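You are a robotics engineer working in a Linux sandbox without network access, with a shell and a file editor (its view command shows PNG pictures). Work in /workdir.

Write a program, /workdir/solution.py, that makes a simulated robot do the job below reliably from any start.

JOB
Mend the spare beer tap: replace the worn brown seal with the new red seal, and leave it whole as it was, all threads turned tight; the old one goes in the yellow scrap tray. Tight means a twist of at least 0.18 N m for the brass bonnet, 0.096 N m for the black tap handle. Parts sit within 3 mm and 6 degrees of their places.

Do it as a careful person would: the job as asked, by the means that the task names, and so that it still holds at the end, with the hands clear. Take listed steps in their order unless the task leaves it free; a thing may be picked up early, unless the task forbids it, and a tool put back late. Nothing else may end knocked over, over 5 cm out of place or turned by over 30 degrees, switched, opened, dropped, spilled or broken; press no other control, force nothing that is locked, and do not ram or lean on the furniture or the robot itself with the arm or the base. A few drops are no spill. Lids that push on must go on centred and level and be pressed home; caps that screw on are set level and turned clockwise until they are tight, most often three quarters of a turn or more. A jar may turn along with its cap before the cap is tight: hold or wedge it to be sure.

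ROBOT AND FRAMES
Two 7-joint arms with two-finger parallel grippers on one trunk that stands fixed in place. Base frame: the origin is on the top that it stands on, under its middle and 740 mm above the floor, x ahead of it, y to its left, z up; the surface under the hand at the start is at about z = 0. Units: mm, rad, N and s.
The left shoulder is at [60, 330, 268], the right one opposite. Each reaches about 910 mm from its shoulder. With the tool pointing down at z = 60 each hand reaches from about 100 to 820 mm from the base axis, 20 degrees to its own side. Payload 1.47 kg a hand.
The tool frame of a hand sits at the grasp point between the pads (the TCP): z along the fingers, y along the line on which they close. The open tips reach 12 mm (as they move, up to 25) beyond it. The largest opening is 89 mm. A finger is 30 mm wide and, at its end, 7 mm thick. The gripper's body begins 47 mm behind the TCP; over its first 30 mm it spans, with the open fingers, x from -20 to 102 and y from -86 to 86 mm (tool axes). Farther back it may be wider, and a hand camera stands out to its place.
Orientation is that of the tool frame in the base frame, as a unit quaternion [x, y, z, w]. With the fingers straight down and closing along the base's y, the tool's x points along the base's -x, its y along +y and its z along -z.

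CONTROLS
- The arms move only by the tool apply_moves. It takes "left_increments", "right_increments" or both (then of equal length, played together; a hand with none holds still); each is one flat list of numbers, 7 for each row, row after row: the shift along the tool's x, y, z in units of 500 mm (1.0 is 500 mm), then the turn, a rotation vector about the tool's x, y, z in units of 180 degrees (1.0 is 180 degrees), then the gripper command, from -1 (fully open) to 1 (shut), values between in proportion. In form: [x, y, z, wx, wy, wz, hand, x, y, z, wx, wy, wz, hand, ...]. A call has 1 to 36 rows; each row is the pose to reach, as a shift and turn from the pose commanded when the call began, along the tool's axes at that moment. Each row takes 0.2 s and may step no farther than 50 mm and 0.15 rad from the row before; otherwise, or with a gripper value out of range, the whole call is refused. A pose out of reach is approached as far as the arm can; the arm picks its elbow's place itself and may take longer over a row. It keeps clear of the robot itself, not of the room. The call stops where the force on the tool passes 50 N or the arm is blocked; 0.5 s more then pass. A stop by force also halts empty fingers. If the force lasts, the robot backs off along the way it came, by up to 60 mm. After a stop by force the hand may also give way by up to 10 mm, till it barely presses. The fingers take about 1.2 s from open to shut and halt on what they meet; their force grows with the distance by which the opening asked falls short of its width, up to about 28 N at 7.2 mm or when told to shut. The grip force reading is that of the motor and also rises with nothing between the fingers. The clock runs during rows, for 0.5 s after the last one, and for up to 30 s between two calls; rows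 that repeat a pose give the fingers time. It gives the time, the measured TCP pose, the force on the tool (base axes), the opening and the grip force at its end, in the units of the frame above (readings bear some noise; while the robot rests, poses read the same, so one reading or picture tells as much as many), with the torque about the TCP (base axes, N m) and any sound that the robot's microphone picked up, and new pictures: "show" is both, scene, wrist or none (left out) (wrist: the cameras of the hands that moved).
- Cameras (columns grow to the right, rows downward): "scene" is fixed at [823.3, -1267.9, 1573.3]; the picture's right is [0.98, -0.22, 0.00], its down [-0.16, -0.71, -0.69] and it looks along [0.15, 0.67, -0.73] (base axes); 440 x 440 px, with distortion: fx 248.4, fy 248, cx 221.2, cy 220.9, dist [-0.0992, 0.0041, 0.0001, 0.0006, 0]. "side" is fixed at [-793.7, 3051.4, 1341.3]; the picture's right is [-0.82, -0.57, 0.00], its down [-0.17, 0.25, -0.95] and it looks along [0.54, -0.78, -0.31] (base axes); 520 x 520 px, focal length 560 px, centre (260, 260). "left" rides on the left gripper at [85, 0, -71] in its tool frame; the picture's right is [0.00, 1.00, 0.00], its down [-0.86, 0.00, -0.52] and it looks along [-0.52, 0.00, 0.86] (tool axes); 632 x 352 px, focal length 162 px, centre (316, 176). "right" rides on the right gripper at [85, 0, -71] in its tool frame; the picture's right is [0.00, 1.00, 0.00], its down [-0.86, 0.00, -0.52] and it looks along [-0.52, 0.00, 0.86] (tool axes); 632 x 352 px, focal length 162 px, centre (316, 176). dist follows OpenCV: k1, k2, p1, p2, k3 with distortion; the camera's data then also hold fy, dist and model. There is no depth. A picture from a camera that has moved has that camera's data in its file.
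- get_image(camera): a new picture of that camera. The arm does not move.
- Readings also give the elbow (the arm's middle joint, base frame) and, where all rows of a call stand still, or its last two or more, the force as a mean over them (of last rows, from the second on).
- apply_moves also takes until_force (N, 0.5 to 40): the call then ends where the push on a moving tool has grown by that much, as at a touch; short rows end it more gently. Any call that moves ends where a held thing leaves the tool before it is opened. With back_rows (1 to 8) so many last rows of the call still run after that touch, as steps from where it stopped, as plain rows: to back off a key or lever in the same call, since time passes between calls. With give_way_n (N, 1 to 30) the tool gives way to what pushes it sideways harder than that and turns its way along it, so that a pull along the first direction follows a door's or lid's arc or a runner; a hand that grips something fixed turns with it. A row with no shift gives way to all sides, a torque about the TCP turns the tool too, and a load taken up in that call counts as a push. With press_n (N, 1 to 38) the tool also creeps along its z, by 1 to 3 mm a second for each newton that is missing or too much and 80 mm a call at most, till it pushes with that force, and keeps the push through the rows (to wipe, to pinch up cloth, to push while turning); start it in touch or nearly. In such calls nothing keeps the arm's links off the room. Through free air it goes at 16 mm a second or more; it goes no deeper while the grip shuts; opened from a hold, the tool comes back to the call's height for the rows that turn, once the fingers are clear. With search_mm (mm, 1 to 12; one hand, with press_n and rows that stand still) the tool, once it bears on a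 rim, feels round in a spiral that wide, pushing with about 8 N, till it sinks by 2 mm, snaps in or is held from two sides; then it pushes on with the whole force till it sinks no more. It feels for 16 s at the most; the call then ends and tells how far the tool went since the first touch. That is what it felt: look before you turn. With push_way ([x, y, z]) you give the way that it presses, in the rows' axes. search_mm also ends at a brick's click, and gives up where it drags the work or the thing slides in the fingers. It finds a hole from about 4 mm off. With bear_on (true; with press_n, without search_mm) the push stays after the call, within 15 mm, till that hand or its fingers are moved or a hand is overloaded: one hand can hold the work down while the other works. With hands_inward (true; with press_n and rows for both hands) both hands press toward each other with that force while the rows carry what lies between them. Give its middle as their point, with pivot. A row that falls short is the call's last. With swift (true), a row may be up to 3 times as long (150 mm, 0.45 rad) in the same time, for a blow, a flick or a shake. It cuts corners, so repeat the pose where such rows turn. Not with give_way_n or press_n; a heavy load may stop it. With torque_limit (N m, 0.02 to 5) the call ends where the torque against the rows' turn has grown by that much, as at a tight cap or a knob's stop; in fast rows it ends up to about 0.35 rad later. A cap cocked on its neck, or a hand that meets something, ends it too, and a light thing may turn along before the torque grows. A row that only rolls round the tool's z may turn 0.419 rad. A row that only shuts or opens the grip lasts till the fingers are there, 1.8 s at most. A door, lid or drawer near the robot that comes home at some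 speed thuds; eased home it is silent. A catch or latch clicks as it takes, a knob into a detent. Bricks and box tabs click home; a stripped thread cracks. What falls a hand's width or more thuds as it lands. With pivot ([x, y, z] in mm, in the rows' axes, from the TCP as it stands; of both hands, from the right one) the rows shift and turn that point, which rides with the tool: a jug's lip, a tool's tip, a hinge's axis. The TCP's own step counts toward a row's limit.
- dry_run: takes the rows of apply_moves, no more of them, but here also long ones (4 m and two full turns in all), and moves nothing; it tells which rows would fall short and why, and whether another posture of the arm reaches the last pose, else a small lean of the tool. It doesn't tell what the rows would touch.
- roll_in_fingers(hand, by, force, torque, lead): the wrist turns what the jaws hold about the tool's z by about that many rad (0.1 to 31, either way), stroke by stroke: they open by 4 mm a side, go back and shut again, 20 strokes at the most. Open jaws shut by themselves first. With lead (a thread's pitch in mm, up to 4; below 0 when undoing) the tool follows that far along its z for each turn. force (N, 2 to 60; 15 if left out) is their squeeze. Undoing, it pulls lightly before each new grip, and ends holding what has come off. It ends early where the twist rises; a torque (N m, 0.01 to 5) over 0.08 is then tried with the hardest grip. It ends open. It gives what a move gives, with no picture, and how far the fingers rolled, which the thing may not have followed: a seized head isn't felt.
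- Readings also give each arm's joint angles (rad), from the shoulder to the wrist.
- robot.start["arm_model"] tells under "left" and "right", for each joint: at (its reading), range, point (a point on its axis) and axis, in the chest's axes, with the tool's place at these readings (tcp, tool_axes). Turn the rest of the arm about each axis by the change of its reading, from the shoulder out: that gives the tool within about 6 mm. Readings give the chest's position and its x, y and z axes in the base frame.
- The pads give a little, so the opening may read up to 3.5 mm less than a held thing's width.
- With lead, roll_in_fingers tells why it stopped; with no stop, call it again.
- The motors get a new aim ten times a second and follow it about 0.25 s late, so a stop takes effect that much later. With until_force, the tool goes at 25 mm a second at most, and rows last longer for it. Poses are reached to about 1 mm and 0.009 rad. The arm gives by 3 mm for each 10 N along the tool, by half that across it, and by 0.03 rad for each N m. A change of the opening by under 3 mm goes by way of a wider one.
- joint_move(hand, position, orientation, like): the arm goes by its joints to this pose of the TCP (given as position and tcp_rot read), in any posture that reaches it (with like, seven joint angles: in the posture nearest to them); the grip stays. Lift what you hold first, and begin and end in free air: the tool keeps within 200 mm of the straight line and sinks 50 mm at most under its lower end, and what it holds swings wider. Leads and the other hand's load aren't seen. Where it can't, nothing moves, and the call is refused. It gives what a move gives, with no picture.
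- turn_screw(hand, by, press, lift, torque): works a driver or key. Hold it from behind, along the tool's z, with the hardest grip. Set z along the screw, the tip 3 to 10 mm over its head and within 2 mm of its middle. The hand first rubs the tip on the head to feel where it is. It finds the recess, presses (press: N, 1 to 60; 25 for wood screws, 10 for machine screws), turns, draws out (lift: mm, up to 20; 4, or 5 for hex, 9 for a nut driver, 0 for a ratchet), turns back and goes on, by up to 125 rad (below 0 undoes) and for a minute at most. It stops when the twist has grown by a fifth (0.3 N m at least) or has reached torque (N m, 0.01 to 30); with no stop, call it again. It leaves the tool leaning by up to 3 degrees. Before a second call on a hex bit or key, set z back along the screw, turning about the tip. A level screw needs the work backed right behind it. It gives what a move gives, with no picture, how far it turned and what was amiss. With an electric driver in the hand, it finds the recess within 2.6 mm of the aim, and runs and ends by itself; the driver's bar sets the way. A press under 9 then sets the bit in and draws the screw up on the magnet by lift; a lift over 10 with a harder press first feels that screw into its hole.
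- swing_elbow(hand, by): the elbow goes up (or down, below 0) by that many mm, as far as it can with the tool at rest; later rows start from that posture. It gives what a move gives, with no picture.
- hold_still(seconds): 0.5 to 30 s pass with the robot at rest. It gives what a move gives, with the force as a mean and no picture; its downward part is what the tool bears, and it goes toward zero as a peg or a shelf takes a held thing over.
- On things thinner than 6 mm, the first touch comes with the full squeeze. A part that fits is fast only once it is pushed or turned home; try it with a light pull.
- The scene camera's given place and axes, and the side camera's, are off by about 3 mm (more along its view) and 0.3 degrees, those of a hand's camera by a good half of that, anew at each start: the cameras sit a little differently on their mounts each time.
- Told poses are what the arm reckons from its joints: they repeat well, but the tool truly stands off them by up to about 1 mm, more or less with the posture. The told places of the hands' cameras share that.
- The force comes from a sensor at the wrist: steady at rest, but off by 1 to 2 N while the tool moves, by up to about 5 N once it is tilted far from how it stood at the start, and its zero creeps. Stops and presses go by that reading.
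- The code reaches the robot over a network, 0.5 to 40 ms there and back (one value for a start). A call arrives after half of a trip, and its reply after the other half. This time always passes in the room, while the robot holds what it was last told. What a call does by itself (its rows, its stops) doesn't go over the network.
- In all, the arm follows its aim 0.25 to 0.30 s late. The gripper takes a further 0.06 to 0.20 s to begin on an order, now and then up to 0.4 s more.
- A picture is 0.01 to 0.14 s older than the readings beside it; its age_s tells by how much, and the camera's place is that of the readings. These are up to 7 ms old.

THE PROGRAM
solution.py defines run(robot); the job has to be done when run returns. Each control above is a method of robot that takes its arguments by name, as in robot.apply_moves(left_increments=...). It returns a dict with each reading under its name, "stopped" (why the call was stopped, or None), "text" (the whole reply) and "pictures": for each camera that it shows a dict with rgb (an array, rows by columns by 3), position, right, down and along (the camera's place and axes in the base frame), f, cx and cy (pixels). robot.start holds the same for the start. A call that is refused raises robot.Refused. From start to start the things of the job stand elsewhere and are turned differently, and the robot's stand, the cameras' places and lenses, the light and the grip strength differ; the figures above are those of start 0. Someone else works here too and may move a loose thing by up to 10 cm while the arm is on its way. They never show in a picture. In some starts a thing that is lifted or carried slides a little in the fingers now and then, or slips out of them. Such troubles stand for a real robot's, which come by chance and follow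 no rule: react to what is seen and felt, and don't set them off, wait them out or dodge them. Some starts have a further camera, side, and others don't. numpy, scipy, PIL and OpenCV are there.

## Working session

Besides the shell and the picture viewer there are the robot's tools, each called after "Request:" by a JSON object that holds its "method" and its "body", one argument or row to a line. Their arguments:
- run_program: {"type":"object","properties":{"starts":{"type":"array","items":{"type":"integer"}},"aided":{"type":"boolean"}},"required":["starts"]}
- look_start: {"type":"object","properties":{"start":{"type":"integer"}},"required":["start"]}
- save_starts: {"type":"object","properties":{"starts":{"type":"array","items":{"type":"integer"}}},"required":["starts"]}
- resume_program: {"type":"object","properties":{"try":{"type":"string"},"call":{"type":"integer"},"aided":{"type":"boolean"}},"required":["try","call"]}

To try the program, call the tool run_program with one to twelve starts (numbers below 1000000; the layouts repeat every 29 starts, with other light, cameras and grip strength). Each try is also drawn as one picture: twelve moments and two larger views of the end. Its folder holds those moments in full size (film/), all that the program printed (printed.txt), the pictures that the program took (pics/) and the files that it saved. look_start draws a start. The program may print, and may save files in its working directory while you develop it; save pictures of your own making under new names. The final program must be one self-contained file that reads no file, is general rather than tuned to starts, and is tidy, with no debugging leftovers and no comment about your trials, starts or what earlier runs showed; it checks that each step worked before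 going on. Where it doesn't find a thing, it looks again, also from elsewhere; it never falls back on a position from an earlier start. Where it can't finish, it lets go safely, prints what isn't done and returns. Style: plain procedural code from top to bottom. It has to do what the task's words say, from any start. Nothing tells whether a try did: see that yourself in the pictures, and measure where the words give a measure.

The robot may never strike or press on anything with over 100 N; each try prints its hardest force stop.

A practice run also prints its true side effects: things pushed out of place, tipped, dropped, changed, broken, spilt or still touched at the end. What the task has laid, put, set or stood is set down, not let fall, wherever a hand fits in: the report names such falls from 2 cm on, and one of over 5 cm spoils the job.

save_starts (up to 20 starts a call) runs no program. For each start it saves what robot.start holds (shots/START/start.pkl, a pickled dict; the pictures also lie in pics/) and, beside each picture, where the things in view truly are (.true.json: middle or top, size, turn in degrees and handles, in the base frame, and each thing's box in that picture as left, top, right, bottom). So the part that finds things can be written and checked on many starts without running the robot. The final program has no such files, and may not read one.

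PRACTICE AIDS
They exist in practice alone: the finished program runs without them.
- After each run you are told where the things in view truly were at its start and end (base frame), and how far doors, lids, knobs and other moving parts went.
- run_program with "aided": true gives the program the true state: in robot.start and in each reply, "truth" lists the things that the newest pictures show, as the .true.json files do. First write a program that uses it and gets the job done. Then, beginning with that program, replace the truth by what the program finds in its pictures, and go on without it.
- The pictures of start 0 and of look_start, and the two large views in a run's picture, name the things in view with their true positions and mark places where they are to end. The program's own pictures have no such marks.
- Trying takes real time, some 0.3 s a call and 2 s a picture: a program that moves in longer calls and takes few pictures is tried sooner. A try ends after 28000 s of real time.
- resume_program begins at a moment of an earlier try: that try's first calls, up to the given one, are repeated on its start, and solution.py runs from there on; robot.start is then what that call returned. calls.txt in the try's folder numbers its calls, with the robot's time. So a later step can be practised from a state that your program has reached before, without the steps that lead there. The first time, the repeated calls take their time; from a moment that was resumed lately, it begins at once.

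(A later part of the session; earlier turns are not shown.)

Request:
{"method": "run_program", "body": {
  "starts": [512009,233,234,235,236,237,238,239,240,241,242,243]
}}

```text
start 512009: the program ran to its end; ended at 745 s after 425 calls; force stops 0; side effects: none; picture: runs/054_start512009/film.png
truly, at the start (base frame, mm): new red seal middle [207.0, 203.0, 4.0], turned 130.0 degrees; brass bonnet middle [330.0, 90.0, 114.0], turned -90.0 degrees; black tap handle middle [330.0, 90.0, 186.0], turned -90.0 degrees; scrap tray top [162.0, 108.0, 4.0], turned -1.0 degrees; beer tap leaflet middle [522.0, -96.0, 133.0], turned -100.0 degrees; peg board middle [260.0, -85.0, 10.0], turned -90.0 degrees
truly, at the end (base frame, mm): new red seal middle [330.0, 90.0, 112.0], turned 74.0 degrees; brass bonnet middle [330.0, 90.0, 114.0], turned -55.0 degrees; black tap handle middle [330.0, 90.0, 186.0], turned -30.0 degrees; scrap tray top [162.0, 108.0, 4.0], turned -1.0 degrees; blue salt shaker middle [230.0, 805.0, 32.0], turned -90.0 degrees; red vendor lid middle [230.0, -685.0, 16.0], turned -90.0 degrees; black gasket middle [40.0, -685.0, 4.0], turned -90.0 degrees; clear globe middle [230.0, -510.0, 46.0], turned -90.0 degrees; egg stand foot middle [350.0, 670.0, 65.0], turned -90.0 degrees
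The bonnet is tight: it bore 0.39 N m.
The handle is tight: it bore 0.36 N m.
The tap is mended.

start 233: the program ran to its end; ended at 724 s after 417 calls; force stops 0; side effects: none; picture: runs/054_start233/film.png
truly, at the start (base frame, mm): new red seal middle [328.0, 114.0, 4.0], turned 89.0 degrees; brass bonnet middle [330.0, -110.0, 114.0], turned -90.0 degrees; black tap handle middle [330.0, -110.0, 186.0], turned -90.0 degrees; scrap tray top [476.0, 43.0, 4.0], turned -66.0 degrees; yellow scrap tray middle [476.0, 43.0, 13.0], turned -66.0 degrees; brass salt holder middle [230.0, 195.0, 18.0], turned -90.0 degrees; egg carrier middle [380.0, 260.0, 9.0], turned -90.0 degrees
truly, at the end (base frame, mm): brass bonnet middle [330.0, -110.0, 114.0], turned -50.0 degrees; black tap handle middle [330.0, -110.0, 186.0], turned -31.0 degrees; worn brown seal middle [480.0, 44.0, 8.0], turned -76.0 degrees; scrap tray top [476.0, 43.0, 4.0], turned -66.0 degrees; clear globe middle [230.0, -710.0, 46.0], turned -90.0 degrees; blue salt shaker middle [230.0, 605.0, 32.0], turned -90.0 degrees; silver top ring middle [40.0, -710.0, 6.0], turned -90.0 degrees; red vendor lid middle [230.0, -885.0, 16.0], turned -90.0 degrees; pulp egg flat middle [320.0, 730.0, 9.0], turned -90.0 degrees; peanut vendor leaflet middle [459.0, -800.0, 133.0], turned -90.0 degrees; black gasket middle [40.0, -885.0, 4.0], turned -90.0 degrees
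The bonnet is tight: it bore 0.37 N m.
The handle is tight: it bore 0.24 N m.
The tap is mended.

start 234: the program ran to its end; ended at 877 s after 499 calls; force stops 0; side effects: none; picture: runs/054_start234/film.png
truly, at the start (base frame, mm): new red seal middle [394.0, 39.0, 4.0], turned 112.0 degrees; brass bonnet middle [280.0, -60.0, 114.0], turned -90.0 degrees; black tap handle middle [280.0, -60.0, 186.0], turned -90.0 degrees; scrap tray top [223.0, 78.0, 4.0], turned -56.0 degrees
truly, at the end (base frame, mm): brass bonnet middle [280.0, -60.0, 114.0], turned -51.0 degrees; black tap handle middle [280.0, -60.0, 186.0], turned -36.0 degrees; worn brown seal middle [228.0, 78.0, 8.0], turned -61.0 degrees; scrap tray top [223.0, 78.0, 4.0], turned -56.0 degrees; clear globe middle [180.0, -660.0, 46.0], turned -90.0 degrees; blue salt shaker middle [180.0, 655.0, 32.0], turned -90.0 degrees; red vendor lid middle [180.0, -835.0, 16.0], turned -90.0 degrees; peanut vendor leaflet middle [409.0, -750.0, 133.0], turned -90.0 degrees; boiled egg middle [338.0, 746.0, 35.0], turned -90.0 degrees; pulp egg flat middle [270.0, 780.0, 9.0], turned -90.0 degrees; silver top ring middle [-10.0, -660.0, 6.0], turned -90.0 degrees; black gasket middle [-10.0, -835.0, 4.0], turned -90.0 degrees
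Trying again: the washer slipped out of the fingers.
Trying again: the washer slipped out of the fingers.
Trying again: the washer slipped out of the fingers.
The bonnet is tight: it bore 0.40 N m.
The handle is tight: it bore 0.20 N m.
The tap is mended.

start 235: the program ran to its end; ended at 730 s after 397 calls; force stops 0; side effects: none; picture: runs/054_start235/film.png
truly, at the start (base frame, mm): new red seal middle [247.0, 132.0, 4.0], turned 33.0 degrees; brass bonnet middle [330.0, 40.0, 114.0], turned -90.0 degrees; black tap handle middle [330.0, 40.0, 186.0], turned -90.0 degrees; scrap tray top [396.0, 200.0, 4.0], turned 104.0 degrees; peg board middle [260.0, -135.0, 10.0], turned -90.0 degrees; beer tap leaflet middle [594.0, -175.0, 133.0], turned -86.0 degrees
truly, at the end (base frame, mm): brass bonnet middle [330.0, 40.0, 114.0], turned -45.0 degrees; black tap handle middle [330.0, 40.0, 186.0], turned -29.0 degrees; worn brown seal middle [397.0, 199.0, 8.0], turned -78.0 degrees; scrap tray top [396.0, 200.0, 4.0], turned 104.0 degrees; blue salt shaker middle [230.0, 755.0, 32.0], turned -90.0 degrees; red vendor lid middle [230.0, -735.0, 16.0], turned -90.0 degrees; clear globe middle [230.0, -560.0, 46.0], turned -90.0 degrees; black gasket middle [40.0, -735.0, 4.0], turned -90.0 degrees; boiled egg middle [388.0, 846.0, 35.0], turned -90.0 degrees; peanut vendor leaflet middle [459.0, -650.0, 133.0], turned -90.0 degrees; pulp egg flat middle [320.0, 880.0, 9.0], turned -90.0 degrees
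The bonnet is tight: it bore 0.39 N m.
The handle is tight: it bore 0.25 N m.
The tap is mended.

start 236: the program ran to its end; ended at 695 s after 386 calls; force stops 0; side effects: none; picture: runs/054_start236/film.png
truly, at the start (base frame, mm): new red seal middle [278.0, 55.0, 4.0], turned -3.0 degrees; brass bonnet middle [280.0, -10.0, 114.0], turned -90.0 degrees; black tap handle middle [280.0, -10.0, 186.0], turned -90.0 degrees; scrap tray top [166.0, 11.0, 4.0], turned -169.0 degrees; beer tap leaflet middle [507.0, -175.0, 133.0], turned -84.0 degrees; peg board middle [210.0, -185.0, 10.0], turned -90.0 degrees
truly, at the end (base frame, mm): new red seal middle [280.0, -10.0, 112.0], turned -111.0 degrees; brass bonnet middle [280.0, -10.0, 114.0], turned -42.0 degrees; black tap handle middle [280.0, -10.0, 186.0], turned -31.0 degrees; worn brown seal middle [167.0, 8.0, 8.0], turned 47.0 degrees; scrap tray top [166.0, 11.0, 4.0], turned -169.0 degrees; blue salt shaker middle [180.0, 705.0, 32.0], turned -90.0 degrees; clear globe middle [180.0, -610.0, 46.0], turned -90.0 degrees; red vendor lid middle [180.0, -785.0, 16.0], turned -90.0 degrees; peanut vendor leaflet middle [409.0, -700.0, 133.0], turned -90.0 degrees; boiled egg middle [338.0, 796.0, 35.0], turned -90.0 degrees; pulp egg flat middle [270.0, 830.0, 9.0], turned -90.0 degrees; black gasket middle [-10.0, -785.0, 4.0], turned -90.0 degrees; silver top ring middle [-10.0, -610.0, 6.0], turned -90.0 degrees
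The bonnet is tight: it bore 0.38 N m.
The handle is tight: it bore 0.42 N m.
The tap is mended.

start 237: the program ran to its end; ended at 679 s after 391 calls; force stops 0; side effects: none; picture: runs/054_start237/film.png
truly, at the start (base frame, mm): new red seal middle [391.0, 47.0, 4.0], turned -45.0 degrees; brass bonnet middle [330.0, -60.0, 114.0], turned -90.0 degrees; black tap handle middle [330.0, -60.0, 186.0], turned -90.0 degrees; scrap tray top [497.0, 93.0, 4.0], turned -87.0 degrees; beer tap leaflet middle [605.0, -231.0, 133.0], turned -92.0 degrees; peg board middle [260.0, -235.0, 10.0], turned -90.0 degrees
truly, at the end (base frame, mm): brass bonnet middle [330.0, -60.0, 114.0], turned -46.0 degrees; black tap handle middle [330.0, -60.0, 186.0], turned -31.0 degrees; worn brown seal middle [501.0, 94.0, 8.0], turned -92.0 degrees; scrap tray top [497.0, 93.0, 4.0], turned -87.0 degrees; clear globe middle [230.0, -660.0, 46.0], turned -90.0 degrees; red vendor lid middle [230.0, -835.0, 16.0], turned -90.0 degrees; silver top ring middle [40.0, -660.0, 6.0], turned -90.0 degrees; black gasket middle [40.0, -835.0, 4.0], turned -90.0 degrees; pulp egg flat middle [320.0, 780.0, 9.0], turned -90.0 degrees; peanut vendor leaflet middle [459.0, -750.0, 133.0], turned -90.0 degrees
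The bonnet is tight: it bore 0.38 N m.
The handle is tight: it bore 0.38 N m.
The tap is mended.

start 238: the program ran to its end; ended at 751 s after 420 calls; force stops 0; side effects: none; picture: runs/054_start238/film.png
truly, at the start (base frame, mm): new red seal middle [358.0, 237.0, 4.0], turned -6.0 degrees; brass bonnet middle [330.0, 90.0, 114.0], turned -90.0 degrees; black tap handle middle [330.0, 90.0, 186.0], turned -90.0 degrees; scrap tray top [207.0, 93.0, 4.0], turned -92.0 degrees
truly, at the end (base frame, mm): brass bonnet middle [330.0, 90.0, 114.0], turned -46.0 degrees; black tap handle middle [330.0, 90.0, 186.0], turned -35.0 degrees; worn brown seal middle [208.0, 92.0, 8.0], turned 56.0 degrees; scrap tray top [207.0, 93.0, 4.0], turned -92.0 degrees; blue salt shaker middle [230.0, 805.0, 32.0], turned -90.0 degrees; red vendor lid middle [230.0, -685.0, 16.0], turned -90.0 degrees; black gasket middle [40.0, -685.0, 4.0], turned -90.0 degrees; clear globe middle [230.0, -510.0, 46.0], turned -90.0 degrees; egg stand foot middle [350.0, 670.0, 65.0], turned -90.0 degrees; short brass stem middle [230.0, 535.0, 17.0], turned -90.0 degrees
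Trying again: the new seal is not to be seen where it was.
The bonnet is tight: it bore 0.41 N m.
The handle is tight: it bore 0.20 N m.
The tap is mended.

start 239: the program ran to its end; ended at 850 s after 488 calls; force stops 0; side effects: none; picture: runs/054_start239/film.png
truly, at the start (base frame, mm): new red seal middle [290.0, 88.0, 4.0], turned -5.0 degrees; brass bonnet middle [330.0, 40.0, 114.0], turned -90.0 degrees; black tap handle middle [330.0, 40.0, 186.0], turned -90.0 degrees; scrap tray top [444.0, 181.0, 4.0], turned 111.0 degrees; peg board middle [260.0, -135.0, 10.0], turned -90.0 degrees; beer tap leaflet middle [593.0, -134.0, 133.0], turned -88.0 degrees
truly, at the end (base frame, mm): brass bonnet middle [330.0, 40.0, 114.0], turned -82.0 degrees; black tap handle middle [330.0, 40.0, 186.0], turned -30.0 degrees; worn brown seal middle [446.0, 178.0, 8.0], turned -77.0 degrees; scrap tray top [444.0, 181.0, 4.0], turned 111.0 degrees; blue salt shaker middle [230.0, 755.0, 32.0], turned -90.0 degrees; red vendor lid middle [230.0, -735.0, 16.0], turned -90.0 degrees; clear globe middle [230.0, -560.0, 46.0], turned -90.0 degrees; black gasket middle [40.0, -735.0, 4.0], turned -90.0 degrees; boiled egg middle [388.0, 846.0, 35.0], turned -90.0 degrees; peanut vendor leaflet middle [459.0, -650.0, 133.0], turned -90.0 degrees; pulp egg flat middle [320.0, 880.0, 9.0], turned -90.0 degrees
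Trying again: the bonnet slipped out of the fingers.
Trying again: the new seal needs a better grip for the tap.
The bonnet is tight: it bore 0.40 N m.
The handle is tight: it bore 0.22 N m.
The tap is mended.

start 240: the program ran to its end; ended at 882 s after 517 calls; force stops 0; side effects: none; picture: runs/054_start240/film.png
truly, at the start (base frame, mm): new red seal middle [180.0, 133.0, 4.0], turned -93.0 degrees; brass bonnet middle [280.0, 90.0, 114.0], turned -90.0 degrees; black tap handle middle [280.0, 90.0, 186.0], turned -90.0 degrees; scrap tray top [376.0, 277.0, 4.0], turned 138.0 degrees
truly, at the end (base frame, mm): brass bonnet middle [280.0, 90.0, 114.0], turned -46.0 degrees; black tap handle middle [280.0, 90.0, 186.0], turned -23.0 degrees; worn brown seal middle [376.0, 280.0, 8.0], turned -47.0 degrees; scrap tray top [376.0, 277.0, 4.0], turned 138.0 degrees; red vendor lid middle [180.0, -685.0, 16.0], turned -90.0 degrees; egg stand foot middle [300.0, 670.0, 65.0], turned -90.0 degrees; peanut vendor leaflet middle [409.0, -600.0, 133.0], turned -90.0 degrees; clear globe middle [180.0, -510.0, 46.0], turned -90.0 degrees; black gasket middle [-10.0, -685.0, 4.0], turned -90.0 degrees; pulp egg flat middle [270.0, 930.0, 9.0], turned -90.0 degrees
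Trying again: the new seal needs a better grip for the tap.
Trying again: the right hand could not reach.
Trying again: the washer is not to be seen where it was.
Trying again: the washer needs a better grip for the tap.
The bonnet is tight: it bore 0.37 N m.
The handle is tight: it bore 0.27 N m.
The tap is mended.

start 241: the program ran to its end; ended at 719 s after 417 calls; force stops 0; side effects: none; picture: runs/054_start241/film.png
truly, at the start (base frame, mm): new red seal middle [173.0, -23.0, 4.0], turned -145.0 degrees; brass bonnet middle [280.0, -10.0, 114.0], turned -90.0 degrees; black tap handle middle [280.0, -10.0, 186.0], turned -90.0 degrees; scrap tray top [260.0, 135.0, 4.0], turned 59.0 degrees; beer tap leaflet middle [529.0, -201.0, 133.0], turned -92.0 degrees
truly, at the end (base frame, mm): brass bonnet middle [280.0, -10.0, 114.0], turned -44.0 degrees; black tap handle middle [280.0, -10.0, 186.0], turned -31.0 degrees; worn brown seal middle [261.0, 137.0, 8.0], turned -120.0 degrees; scrap tray top [260.0, 135.0, 4.0], turned 59.0 degrees; blue salt shaker middle [180.0, 705.0, 32.0], turned -90.0 degrees; clear globe middle [180.0, -610.0, 46.0], turned -90.0 degrees; red vendor lid middle [180.0, -785.0, 16.0], turned -90.0 degrees; peanut vendor leaflet middle [409.0, -700.0, 133.0], turned -90.0 degrees; boiled egg middle [338.0, 796.0, 35.0], turned -90.0 degrees; pulp egg flat middle [270.0, 830.0, 9.0], turned -90.0 degrees; black gasket middle [-10.0, -785.0, 4.0], turned -90.0 degrees; silver top ring middle [-10.0, -610.0, 6.0], turned -90.0 degrees
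The bonnet is tight: it bore 0.39 N m.
The handle is tight: it bore 0.21 N m.
The tap is mended.

start 242: the program ran to its end; ended at 766 s after 442 calls; force stops 0; side effects: none; picture: runs/054_start242/film.png
truly, at the start (base frame, mm): new red seal middle [320.0, -10.0, 4.0], turned 10.0 degrees; brass bonnet middle [330.0, 40.0, 114.0], turned -90.0 degrees; black tap handle middle [330.0, 40.0, 186.0], turned -90.0 degrees; scrap tray top [307.0, 124.0, 4.0], turned -141.0 degrees; beer tap leaflet middle [543.0, -197.0, 133.0], turned -101.0 degrees
truly, at the end (base frame, mm): brass bonnet middle [330.0, 40.0, 114.0], turned -57.0 degrees; black tap handle middle [330.0, 40.0, 186.0], turned -32.0 degrees; worn brown seal middle [311.0, 124.0, 8.0], turned 29.0 degrees; scrap tray top [308.0, 124.0, 4.0], turned -141.0 degrees; red vendor lid middle [230.0, -735.0, 16.0], turned -90.0 degrees; clear globe middle [230.0, -560.0, 46.0], turned -90.0 degrees; black gasket middle [40.0, -735.0, 4.0], turned -90.0 degrees; peanut vendor leaflet middle [459.0, -650.0, 133.0], turned -90.0 degrees; pulp egg flat middle [320.0, 880.0, 9.0], turned -90.0 degrees
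Trying again: the new seal needs a better grip for the tap.
The bonnet is tight: it bore 0.37 N m.
The handle is tight: it bore 0.26 N m.
The tap is mended.

start 243: the program ran to its end; ended at 677 s after 383 calls; force stops 0; side effects: none; picture: runs/054_start243/film.png
truly, at the start (base frame, mm): new red seal middle [355.0, 165.0, 4.0], turned -168.0 degrees; brass bonnet middle [330.0, 40.0, 114.0], turned -90.0 degrees; black tap handle middle [330.0, 40.0, 186.0], turned -90.0 degrees; scrap tray top [490.0, 163.0, 4.0], turned -124.0 degrees
truly, at the end (base frame, mm): brass bonnet middle [330.0, 40.0, 114.0], turned -42.0 degrees; black tap handle middle [330.0, 40.0, 186.0], turned -29.0 degrees; worn brown seal middle [490.0, 163.0, 8.0], turned -121.0 degrees; scrap tray top [491.0, 163.0, 4.0], turned -124.0 degrees; red vendor lid middle [230.0, -735.0, 16.0], turned -90.0 degrees; clear globe middle [230.0, -560.0, 46.0], turned -90.0 degrees; black gasket middle [40.0, -735.0, 4.0], turned -90.0 degrees; boiled egg middle [388.0, 846.0, 35.0], turned -90.0 degrees; peanut vendor leaflet middle [459.0, -650.0, 133.0], turned -90.0 degrees; pulp egg flat middle [320.0, 880.0, 9.0], turned -90.0 degrees
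The bonnet is tight: it bore 0.37 N m.
The handle is tight: it bore 0.24 N m.
The tap is mended.
```

Request:
{"method": "run_program", "body": {
  "starts": [244,245,246,247,248,249,250,251,252,253,254,255]
}}

```text
start 244: the program ran to its end; ended at 749 s after 440 calls; force stops 0; side effects: none; picture: runs/055_start244/film.png
truly, at the start (base frame, mm): new red seal middle [214.0, -336.0, 4.0], turned -26.0 degrees; brass bonnet middle [330.0, -410.0, 114.0], turned -90.0 degrees; black tap handle middle [330.0, -410.0, 186.0], turned -90.0 degrees; scrap tray top [408.0, -230.0, 4.0], turned -175.0 degrees; long black stem middle [230.0, -30.0, 23.0], turned -90.0 degrees; brass salt holder middle [230.0, -105.0, 18.0], turned -90.0 degrees; egg carrier middle [380.0, -40.0, 9.0], turned -90.0 degrees; short brass stem middle [230.0, 35.0, 17.0], turned -90.0 degrees; yellow scrap tray middle [408.0, -230.0, 13.0], turned -175.0 degrees; egg stand foot middle [350.0, 170.0, 65.0], turned -90.0 degrees
truly, at the end (base frame, mm): new red seal middle [330.0, -411.0, 112.0], turned -37.0 degrees; brass bonnet middle [330.0, -410.0, 114.0], turned -45.0 degrees; black tap handle middle [330.0, -410.0, 186.0], turned -30.0 degrees; scrap tray top [408.0, -230.0, 4.0], turned -175.0 degrees; peg board middle [260.0, -585.0, 10.0], turned -90.0 degrees; clear globe middle [230.0, -1010.0, 46.0], turned -90.0 degrees
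Trying again: the new seal needs a better grip for the tap.
The bonnet is tight: it bore 0.37 N m.
The handle is tight: it bore 0.20 N m.
The tap is mended.

start 245: the program ran to its end; ended at 701 s after 389 calls; force stops 0; side effects: none; picture: runs/055_start245/film.png
truly, at the start (base frame, mm): new red seal middle [194.0, -4.0, 4.0], turned -131.0 degrees; brass bonnet middle [330.0, -60.0, 114.0], turned -90.0 degrees; black tap handle middle [330.0, -60.0, 186.0], turned -90.0 degrees; scrap tray top [328.0, 92.0, 4.0], turned 147.0 degrees; beer tap leaflet middle [561.0, -226.0, 133.0], turned -93.0 degrees; yellow scrap tray middle [328.0, 92.0, 13.0], turned 147.0 degrees; peg board middle [260.0, -235.0, 10.0], turned -90.0 degrees
truly, at the end (base frame, mm): brass bonnet middle [330.0, -60.0, 114.0], turned -46.0 degrees; black tap handle middle [330.0, -60.0, 186.0], turned -46.0 degrees; worn brown seal middle [330.0, 92.0, 8.0], turned 151.0 degrees; scrap tray top [328.0, 92.0, 4.0], turned 147.0 degrees; clear globe middle [230.0, -660.0, 46.0], turned -90.0 degrees; red vendor lid middle [230.0, -835.0, 16.0], turned -90.0 degrees; silver top ring middle [40.0, -660.0, 6.0], turned -90.0 degrees; black gasket middle [40.0, -835.0, 4.0], turned -90.0 degrees; pulp egg flat middle [320.0, 780.0, 9.0], turned -90.0 degrees; peanut vendor leaflet middle [459.0, -750.0, 133.0], turned -90.0 degrees; boiled egg middle [388.0, 746.0, 35.0], turned -90.0 degrees
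The bonnet is tight: it bore 0.43 N m.
The handle is tight: it bore 0.26 N m.
The tap is mended.

start 246: the program ran to its end; ended at 740 s after 409 calls; force stops 0; side effects: none; picture: runs/055_start246/film.png
truly, at the start (base frame, mm): new red seal middle [207.0, 203.0, 4.0], turned 130.0 degrees; brass bonnet middle [330.0, 90.0, 114.0], turned -90.0 degrees; black tap handle middle [330.0, 90.0, 186.0], turned -90.0 degrees; scrap tray top [162.0, 108.0, 4.0], turned -1.0 degrees; beer tap leaflet middle [522.0, -96.0, 133.0], turned -100.0 degrees; brass salt holder middle [230.0, 395.0, 18.0], turned -90.0 degrees
truly, at the end (base frame, mm): new red seal middle [330.0, 90.0, 112.0], turned 56.0 degrees; brass bonnet middle [330.0, 90.0, 114.0], turned -41.0 degrees; black tap handle middle [330.0, 90.0, 186.0], turned -31.0 degrees; worn brown seal middle [165.0, 108.0, 8.0], turned 0.0 degrees; scrap tray top [162.0, 108.0, 4.0], turned -1.0 degrees; blue salt shaker middle [230.0, 805.0, 32.0], turned -90.0 degrees; red vendor lid middle [230.0, -685.0, 16.0], turned -90.0 degrees; black gasket middle [40.0, -685.0, 4.0], turned -90.0 degrees; clear globe middle [230.0, -510.0, 46.0], turned -90.0 degrees; egg stand foot middle [350.0, 670.0, 65.0], turned -90.0 degrees
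The bonnet is tight: it bore 0.43 N m.
The handle is tight: it bore 0.32 N m.
The tap is mended.

start 247: the program ran to its end; ended at 690 s after 388 calls; force stops 0; side effects: none; picture: runs/055_start247/film.png
truly, at the start (base frame, mm): new red seal middle [132.0, 33.0, 4.0], turned 143.0 degrees; brass bonnet middle [280.0, -110.0, 114.0], turned -90.0 degrees; black tap handle middle [280.0, -110.0, 186.0], turned -90.0 degrees; scrap tray top [255.0, -48.0, 4.0], turned -110.0 degrees; beer tap leaflet middle [534.0, -354.0, 133.0], turned -84.0 degrees
truly, at the end (base frame, mm): brass bonnet middle [280.0, -110.0, 114.0], turned -41.0 degrees; black tap handle middle [280.0, -110.0, 186.0], turned -30.0 degrees; worn brown seal middle [258.0, -53.0, 8.0], turned -15.0 degrees; scrap tray top [256.0, -48.0, 4.0], turned -110.0 degrees; clear globe middle [180.0, -710.0, 46.0], turned -90.0 degrees; blue salt shaker middle [180.0, 605.0, 32.0], turned -90.0 degrees; peanut vendor leaflet middle [409.0, -800.0, 133.0], turned -90.0 degrees; red vendor lid middle [180.0, -885.0, 16.0], turned -90.0 degrees; boiled egg middle [338.0, 696.0, 35.0], turned -90.0 degrees; pulp egg flat middle [270.0, 730.0, 9.0], turned -90.0 degrees; silver top ring middle [-10.0, -710.0, 6.0], turned -90.0 degrees
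The bonnet is tight: it bore 0.38 N m.
The handle is tight: it bore 0.21 N m.
The tap is mended.

start 248: the program ran to its end; ended at 687 s after 389 calls; force stops 0; side effects: none; picture: runs/055_start248/film.png
truly, at the start (base frame, mm): new red seal middle [360.0, -31.0, 4.0], turned -2.0 degrees; brass bonnet middle [330.0, 90.0, 114.0], turned -90.0 degrees; black tap handle middle [330.0, 90.0, 186.0], turned -90.0 degrees; scrap tray top [364.0, 255.0, 4.0], turned 10.0 degrees
truly, at the end (base frame, mm): brass bonnet middle [330.0, 90.0, 114.0], turned -46.0 degrees; black tap handle middle [330.0, 90.0, 186.0], turned -49.0 degrees; worn brown seal middle [368.0, 252.0, 8.0], turned -167.0 degrees; scrap tray top [364.0, 255.0, 4.0], turned 10.0 degrees; blue salt shaker middle [230.0, 805.0, 32.0], turned -90.0 degrees; red vendor lid middle [230.0, -685.0, 16.0], turned -90.0 degrees; black gasket middle [40.0, -685.0, 4.0], turned -90.0 degrees; clear globe middle [230.0, -510.0, 46.0], turned -90.0 degrees; egg stand foot middle [350.0, 670.0, 65.0], turned -90.0 degrees
The bonnet is tight: it bore 0.42 N m.
The handle is tight: it bore 0.32 N m.
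The tap is mended.

start 249: the program ran to its end; ended at 760 s after 437 calls; force stops 0; side effects: none; picture: runs/055_start249/film.png
truly, at the start (base frame, mm): new red seal middle [297.0, -228.0, 4.0], turned -177.0 degrees; brass bonnet middle [330.0, -210.0, 114.0], turned -90.0 degrees; black tap handle middle [330.0, -210.0, 186.0], turned -90.0 degrees; scrap tray top [146.0, -78.0, 4.0], turned 61.0 degrees; beer tap leaflet middle [524.0, -446.0, 133.0], turned -103.0 degrees
truly, at the end (base frame, mm): new red seal middle [330.0, -210.0, 112.0], turned -159.0 degrees; brass bonnet middle [330.0, -210.0, 114.0], turned -41.0 degrees; black tap handle middle [330.0, -210.0, 186.0], turned -30.0 degrees; scrap tray top [146.0, -78.0, 4.0], turned 61.0 degrees; clear globe middle [230.0, -810.0, 46.0], turned -90.0 degrees; silver top ring middle [40.0, -810.0, 6.0], turned -90.0 degrees; pulp egg flat middle [320.0, 630.0, 9.0], turned -90.0 degrees; blue salt shaker middle [230.0, 505.0, 32.0], turned -90.0 degrees
Trying again: the new seal needs a better grip for the tap.
The bonnet is tight: it bore 0.37 N m.
The handle is tight: it bore 0.37 N m.
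The tap is mended.

start 250: the program ran to its end; ended at 723 s after 394 calls; force stops 0; side effects: none; picture: runs/055_start250/film.png
truly, at the start (base frame, mm): new red seal middle [269.0, 27.0, 4.0], turned 20.0 degrees; brass bonnet middle [330.0, -110.0, 114.0], turned -90.0 degrees; black tap handle middle [330.0, -110.0, 186.0], turned -90.0 degrees; scrap tray top [199.0, -88.0, 4.0], turned 82.0 degrees; brass salt holder middle [230.0, 195.0, 18.0], turned -90.0 degrees; yellow scrap tray middle [199.0, -88.0, 13.0], turned 82.0 degrees; long black stem middle [230.0, 270.0, 23.0], turned -90.0 degrees; egg carrier middle [380.0, 260.0, 9.0], turned -90.0 degrees; beer tap leaflet middle [568.0, -291.0, 133.0], turned -95.0 degrees
truly, at the end (base frame, mm): brass bonnet middle [330.0, -110.0, 114.0], turned -33.0 degrees; black tap handle middle [330.0, -110.0, 186.0], turned -33.0 degrees; worn brown seal middle [198.0, -88.0, 8.0], turned 91.0 degrees; scrap tray top [199.0, -88.0, 4.0], turned 82.0 degrees; clear globe middle [230.0, -710.0, 46.0], turned -90.0 degrees; blue salt shaker middle [230.0, 605.0, 32.0], turned -90.0 degrees; silver top ring middle [40.0, -710.0, 6.0], turned -90.0 degrees; red vendor lid middle [230.0, -885.0, 16.0], turned -90.0 degrees; pulp egg flat middle [320.0, 730.0, 9.0], turned -90.0 degrees; boiled egg middle [388.0, 696.0, 35.0], turned -90.0 degrees; peanut vendor leaflet middle [459.0, -800.0, 133.0], turned -90.0 degrees; black gasket middle [40.0, -885.0, 4.0], turned -90.0 degrees
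The bonnet is tight: it bore 0.38 N m.
The handle is tight: it bore 0.26 N m.
The tap is mended.

start 251: the program ran to its end; ended at 713 s after 398 calls; force stops 0; side effects: none; picture: runs/055_start251/film.png
truly, at the start (base frame, mm): new red seal middle [343.0, 162.0, 4.0], turned -13.0 degrees; brass bonnet middle [280.0, -10.0, 114.0], turned -90.0 degrees; black tap handle middle [280.0, -10.0, 186.0], turned -90.0 degrees; scrap tray top [159.0, 86.0, 4.0], turned -43.0 degrees; beer tap leaflet middle [535.0, -191.0, 133.0], turned -98.0 degrees
truly, at the end (base frame, mm): brass bonnet middle [280.0, -10.0, 114.0], turned -41.0 degrees; black tap handle middle [280.0, -10.0, 186.0], turned -30.0 degrees; scrap tray top [159.0, 87.0, 4.0], turned -43.0 degrees; blue salt shaker middle [180.0, 705.0, 32.0], turned -90.0 degrees; clear globe middle [180.0, -610.0, 46.0], turned -90.0 degrees; red vendor lid middle [180.0, -785.0, 16.0], turned -90.0 degrees; peanut vendor leaflet middle [409.0, -700.0, 133.0], turned -90.0 degrees; boiled egg middle [338.0, 796.0, 35.0], turned -90.0 degrees; pulp egg flat middle [270.0, 830.0, 9.0], turned -90.0 degrees; black gasket middle [-10.0, -785.0, 4.0], turned -90.0 degrees; silver top ring middle [-10.0, -610.0, 6.0], turned -90.0 degrees
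The bonnet is tight: it bore 0.37 N m.
The handle is tight: it bore 0.20 N m.
The tap is mended.

start 252: the program ran to its end; ended at 708 s after 406 calls; force stops 0; side effects: none; picture: runs/055_start252/film.png
truly, at the start (base frame, mm): new red seal middle [370.0, 113.0, 4.0], turned 114.0 degrees; brass bonnet middle [330.0, -10.0, 114.0], turned -90.0 degrees; black tap handle middle [330.0, -10.0, 186.0], turned -90.0 degrees; scrap tray top [480.0, 129.0, 4.0], turned -86.0 degrees
truly, at the end (base frame, mm): brass bonnet middle [330.0, -10.0, 114.0], turned -43.0 degrees; black tap handle middle [330.0, -10.0, 186.0], turned -31.0 degrees; worn brown seal middle [483.0, 124.0, 8.0], turned -91.0 degrees; scrap tray top [480.0, 129.0, 4.0], turned -86.0 degrees; clear globe middle [230.0, -610.0, 46.0], turned -90.0 degrees; red vendor lid middle [230.0, -785.0, 16.0], turned -90.0 degrees; black gasket middle [40.0, -785.0, 4.0], turned -90.0 degrees; boiled egg middle [388.0, 796.0, 35.0], turned -90.0 degrees; silver top ring middle [40.0, -610.0, 6.0], turned -90.0 degrees; peanut vendor leaflet middle [459.0, -700.0, 133.0], turned -90.0 degrees; pulp egg flat middle [320.0, 830.0, 9.0], turned -90.0 degrees
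The bonnet is tight: it bore 0.42 N m.
The handle is tight: it bore 0.28 N m.
The tap is mended.

start 253: the program ran to its end; ended at 734 s after 413 calls; force stops 0; side effects: none; picture: runs/055_start253/film.png
truly, at the start (base frame, mm): new red seal middle [324.0, 143.0, 4.0], turned -115.0 degrees; brass bonnet middle [330.0, -110.0, 114.0], turned -90.0 degrees; black tap handle middle [330.0, -110.0, 186.0], turned -90.0 degrees; scrap tray top [364.0, 36.0, 4.0], turned -23.0 degrees; yellow scrap tray middle [364.0, 36.0, 13.0], turned -23.0 degrees; brass salt holder middle [230.0, 195.0, 18.0], turned -90.0 degrees
truly, at the end (base frame, mm): brass bonnet middle [330.0, -110.0, 114.0], turned -48.0 degrees; black tap handle middle [330.0, -110.0, 186.0], turned -33.0 degrees; worn brown seal middle [371.0, 37.0, 8.0], turned -64.0 degrees; scrap tray top [364.0, 36.0, 4.0], turned -23.0 degrees; clear globe middle [230.0, -710.0, 46.0], turned -90.0 degrees; blue salt shaker middle [230.0, 605.0, 32.0], turned -90.0 degrees; silver top ring middle [40.0, -710.0, 6.0], turned -90.0 degrees; red vendor lid middle [230.0, -885.0, 16.0], turned -90.0 degrees; pulp egg flat middle [320.0, 730.0, 9.0], turned -90.0 degrees; peanut vendor leaflet middle [459.0, -800.0, 133.0], turned -90.0 degrees; boiled egg middle [388.0, 696.0, 35.0], turned -90.0 degrees; black gasket middle [40.0, -885.0, 4.0], turned -90.0 degrees
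The bonnet is tight: it bore 0.42 N m.
The handle is tight: it bore 0.20 N m.
The tap is mended.

start 254: the program ran to its end; ended at 728 s after 416 calls; force stops 0; side effects: none; picture: runs/055_start254/film.png
truly, at the start (base frame, mm): new red seal middle [135.0, -4.0, 4.0], turned -6.0 degrees; brass bonnet middle [280.0, -60.0, 114.0], turned -90.0 degrees; black tap handle middle [280.0, -60.0, 186.0], turned -90.0 degrees; scrap tray top [314.0, 107.0, 4.0], turned 175.0 degrees; beer tap leaflet middle [521.0, -248.0, 133.0], turned -97.0 degrees
truly, at the end (base frame, mm): brass bonnet middle [280.0, -60.0, 114.0], turned -53.0 degrees; black tap handle middle [280.0, -60.0, 186.0], turned -31.0 degrees; worn brown seal middle [316.0, 101.0, 8.0], turned -180.0 degrees; scrap tray top [314.0, 107.0, 4.0], turned 175.0 degrees; clear globe middle [180.0, -660.0, 46.0], turned -90.0 degrees; blue salt shaker middle [180.0, 655.0, 32.0], turned -90.0 degrees; peanut vendor leaflet middle [409.0, -750.0, 133.0], turned -90.0 degrees; red vendor lid middle [180.0, -835.0, 16.0], turned -90.0 degrees; boiled egg middle [338.0, 746.0, 35.0], turned -90.0 degrees; pulp egg flat middle [270.0, 780.0, 9.0], turned -90.0 degrees; silver top ring middle [-10.0, -660.0, 6.0], turned -90.0 degrees; black gasket middle [-10.0, -835.0, 4.0], turned -90.0 degrees
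The bonnet is tight: it bore 0.43 N m.
The handle is tight: it bore 0.45 N m.
The tap is mended.

start 255: the program ran to its end; ended at 705 s after 391 calls; force stops 0; side effects: none; picture: runs/055_start255/film.png
truly, at the start (base frame, mm): new red seal middle [318.0, 114.0, 4.0], turned 108.0 degrees; brass bonnet middle [330.0, 40.0, 114.0], turned -90.0 degrees; black tap handle middle [330.0, 40.0, 186.0], turned -90.0 degrees; scrap tray top [472.0, 206.0, 4.0], turned -89.0 degrees; brass salt holder middle [230.0, 345.0, 18.0], turned -90.0 degrees
truly, at the end (base frame, mm): brass bonnet middle [330.0, 40.0, 114.0], turned -42.0 degrees; black tap handle middle [330.0, 40.0, 186.0], turned -30.0 degrees; worn brown seal middle [472.0, 204.0, 8.0], turned -91.0 degrees; scrap tray top [472.0, 205.0, 4.0], turned -89.0 degrees; blue salt shaker middle [230.0, 755.0, 32.0], turned -90.0 degrees; red vendor lid middle [230.0, -735.0, 16.0], turned -90.0 degrees; clear globe middle [230.0, -560.0, 46.0], turned -90.0 degrees; black gasket middle [40.0, -735.0, 4.0], turned -90.0 degrees; boiled egg middle [388.0, 846.0, 35.0], turned -90.0 degrees; peanut vendor leaflet middle [459.0, -650.0, 133.0], turned -90.0 degrees; pulp egg flat middle [320.0, 880.0, 9.0], turned -90.0 degrees
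The bonnet is tight: it bore 0.37 N m.
The handle is tight: it bore 0.22 N m.
The tap is mended.
```

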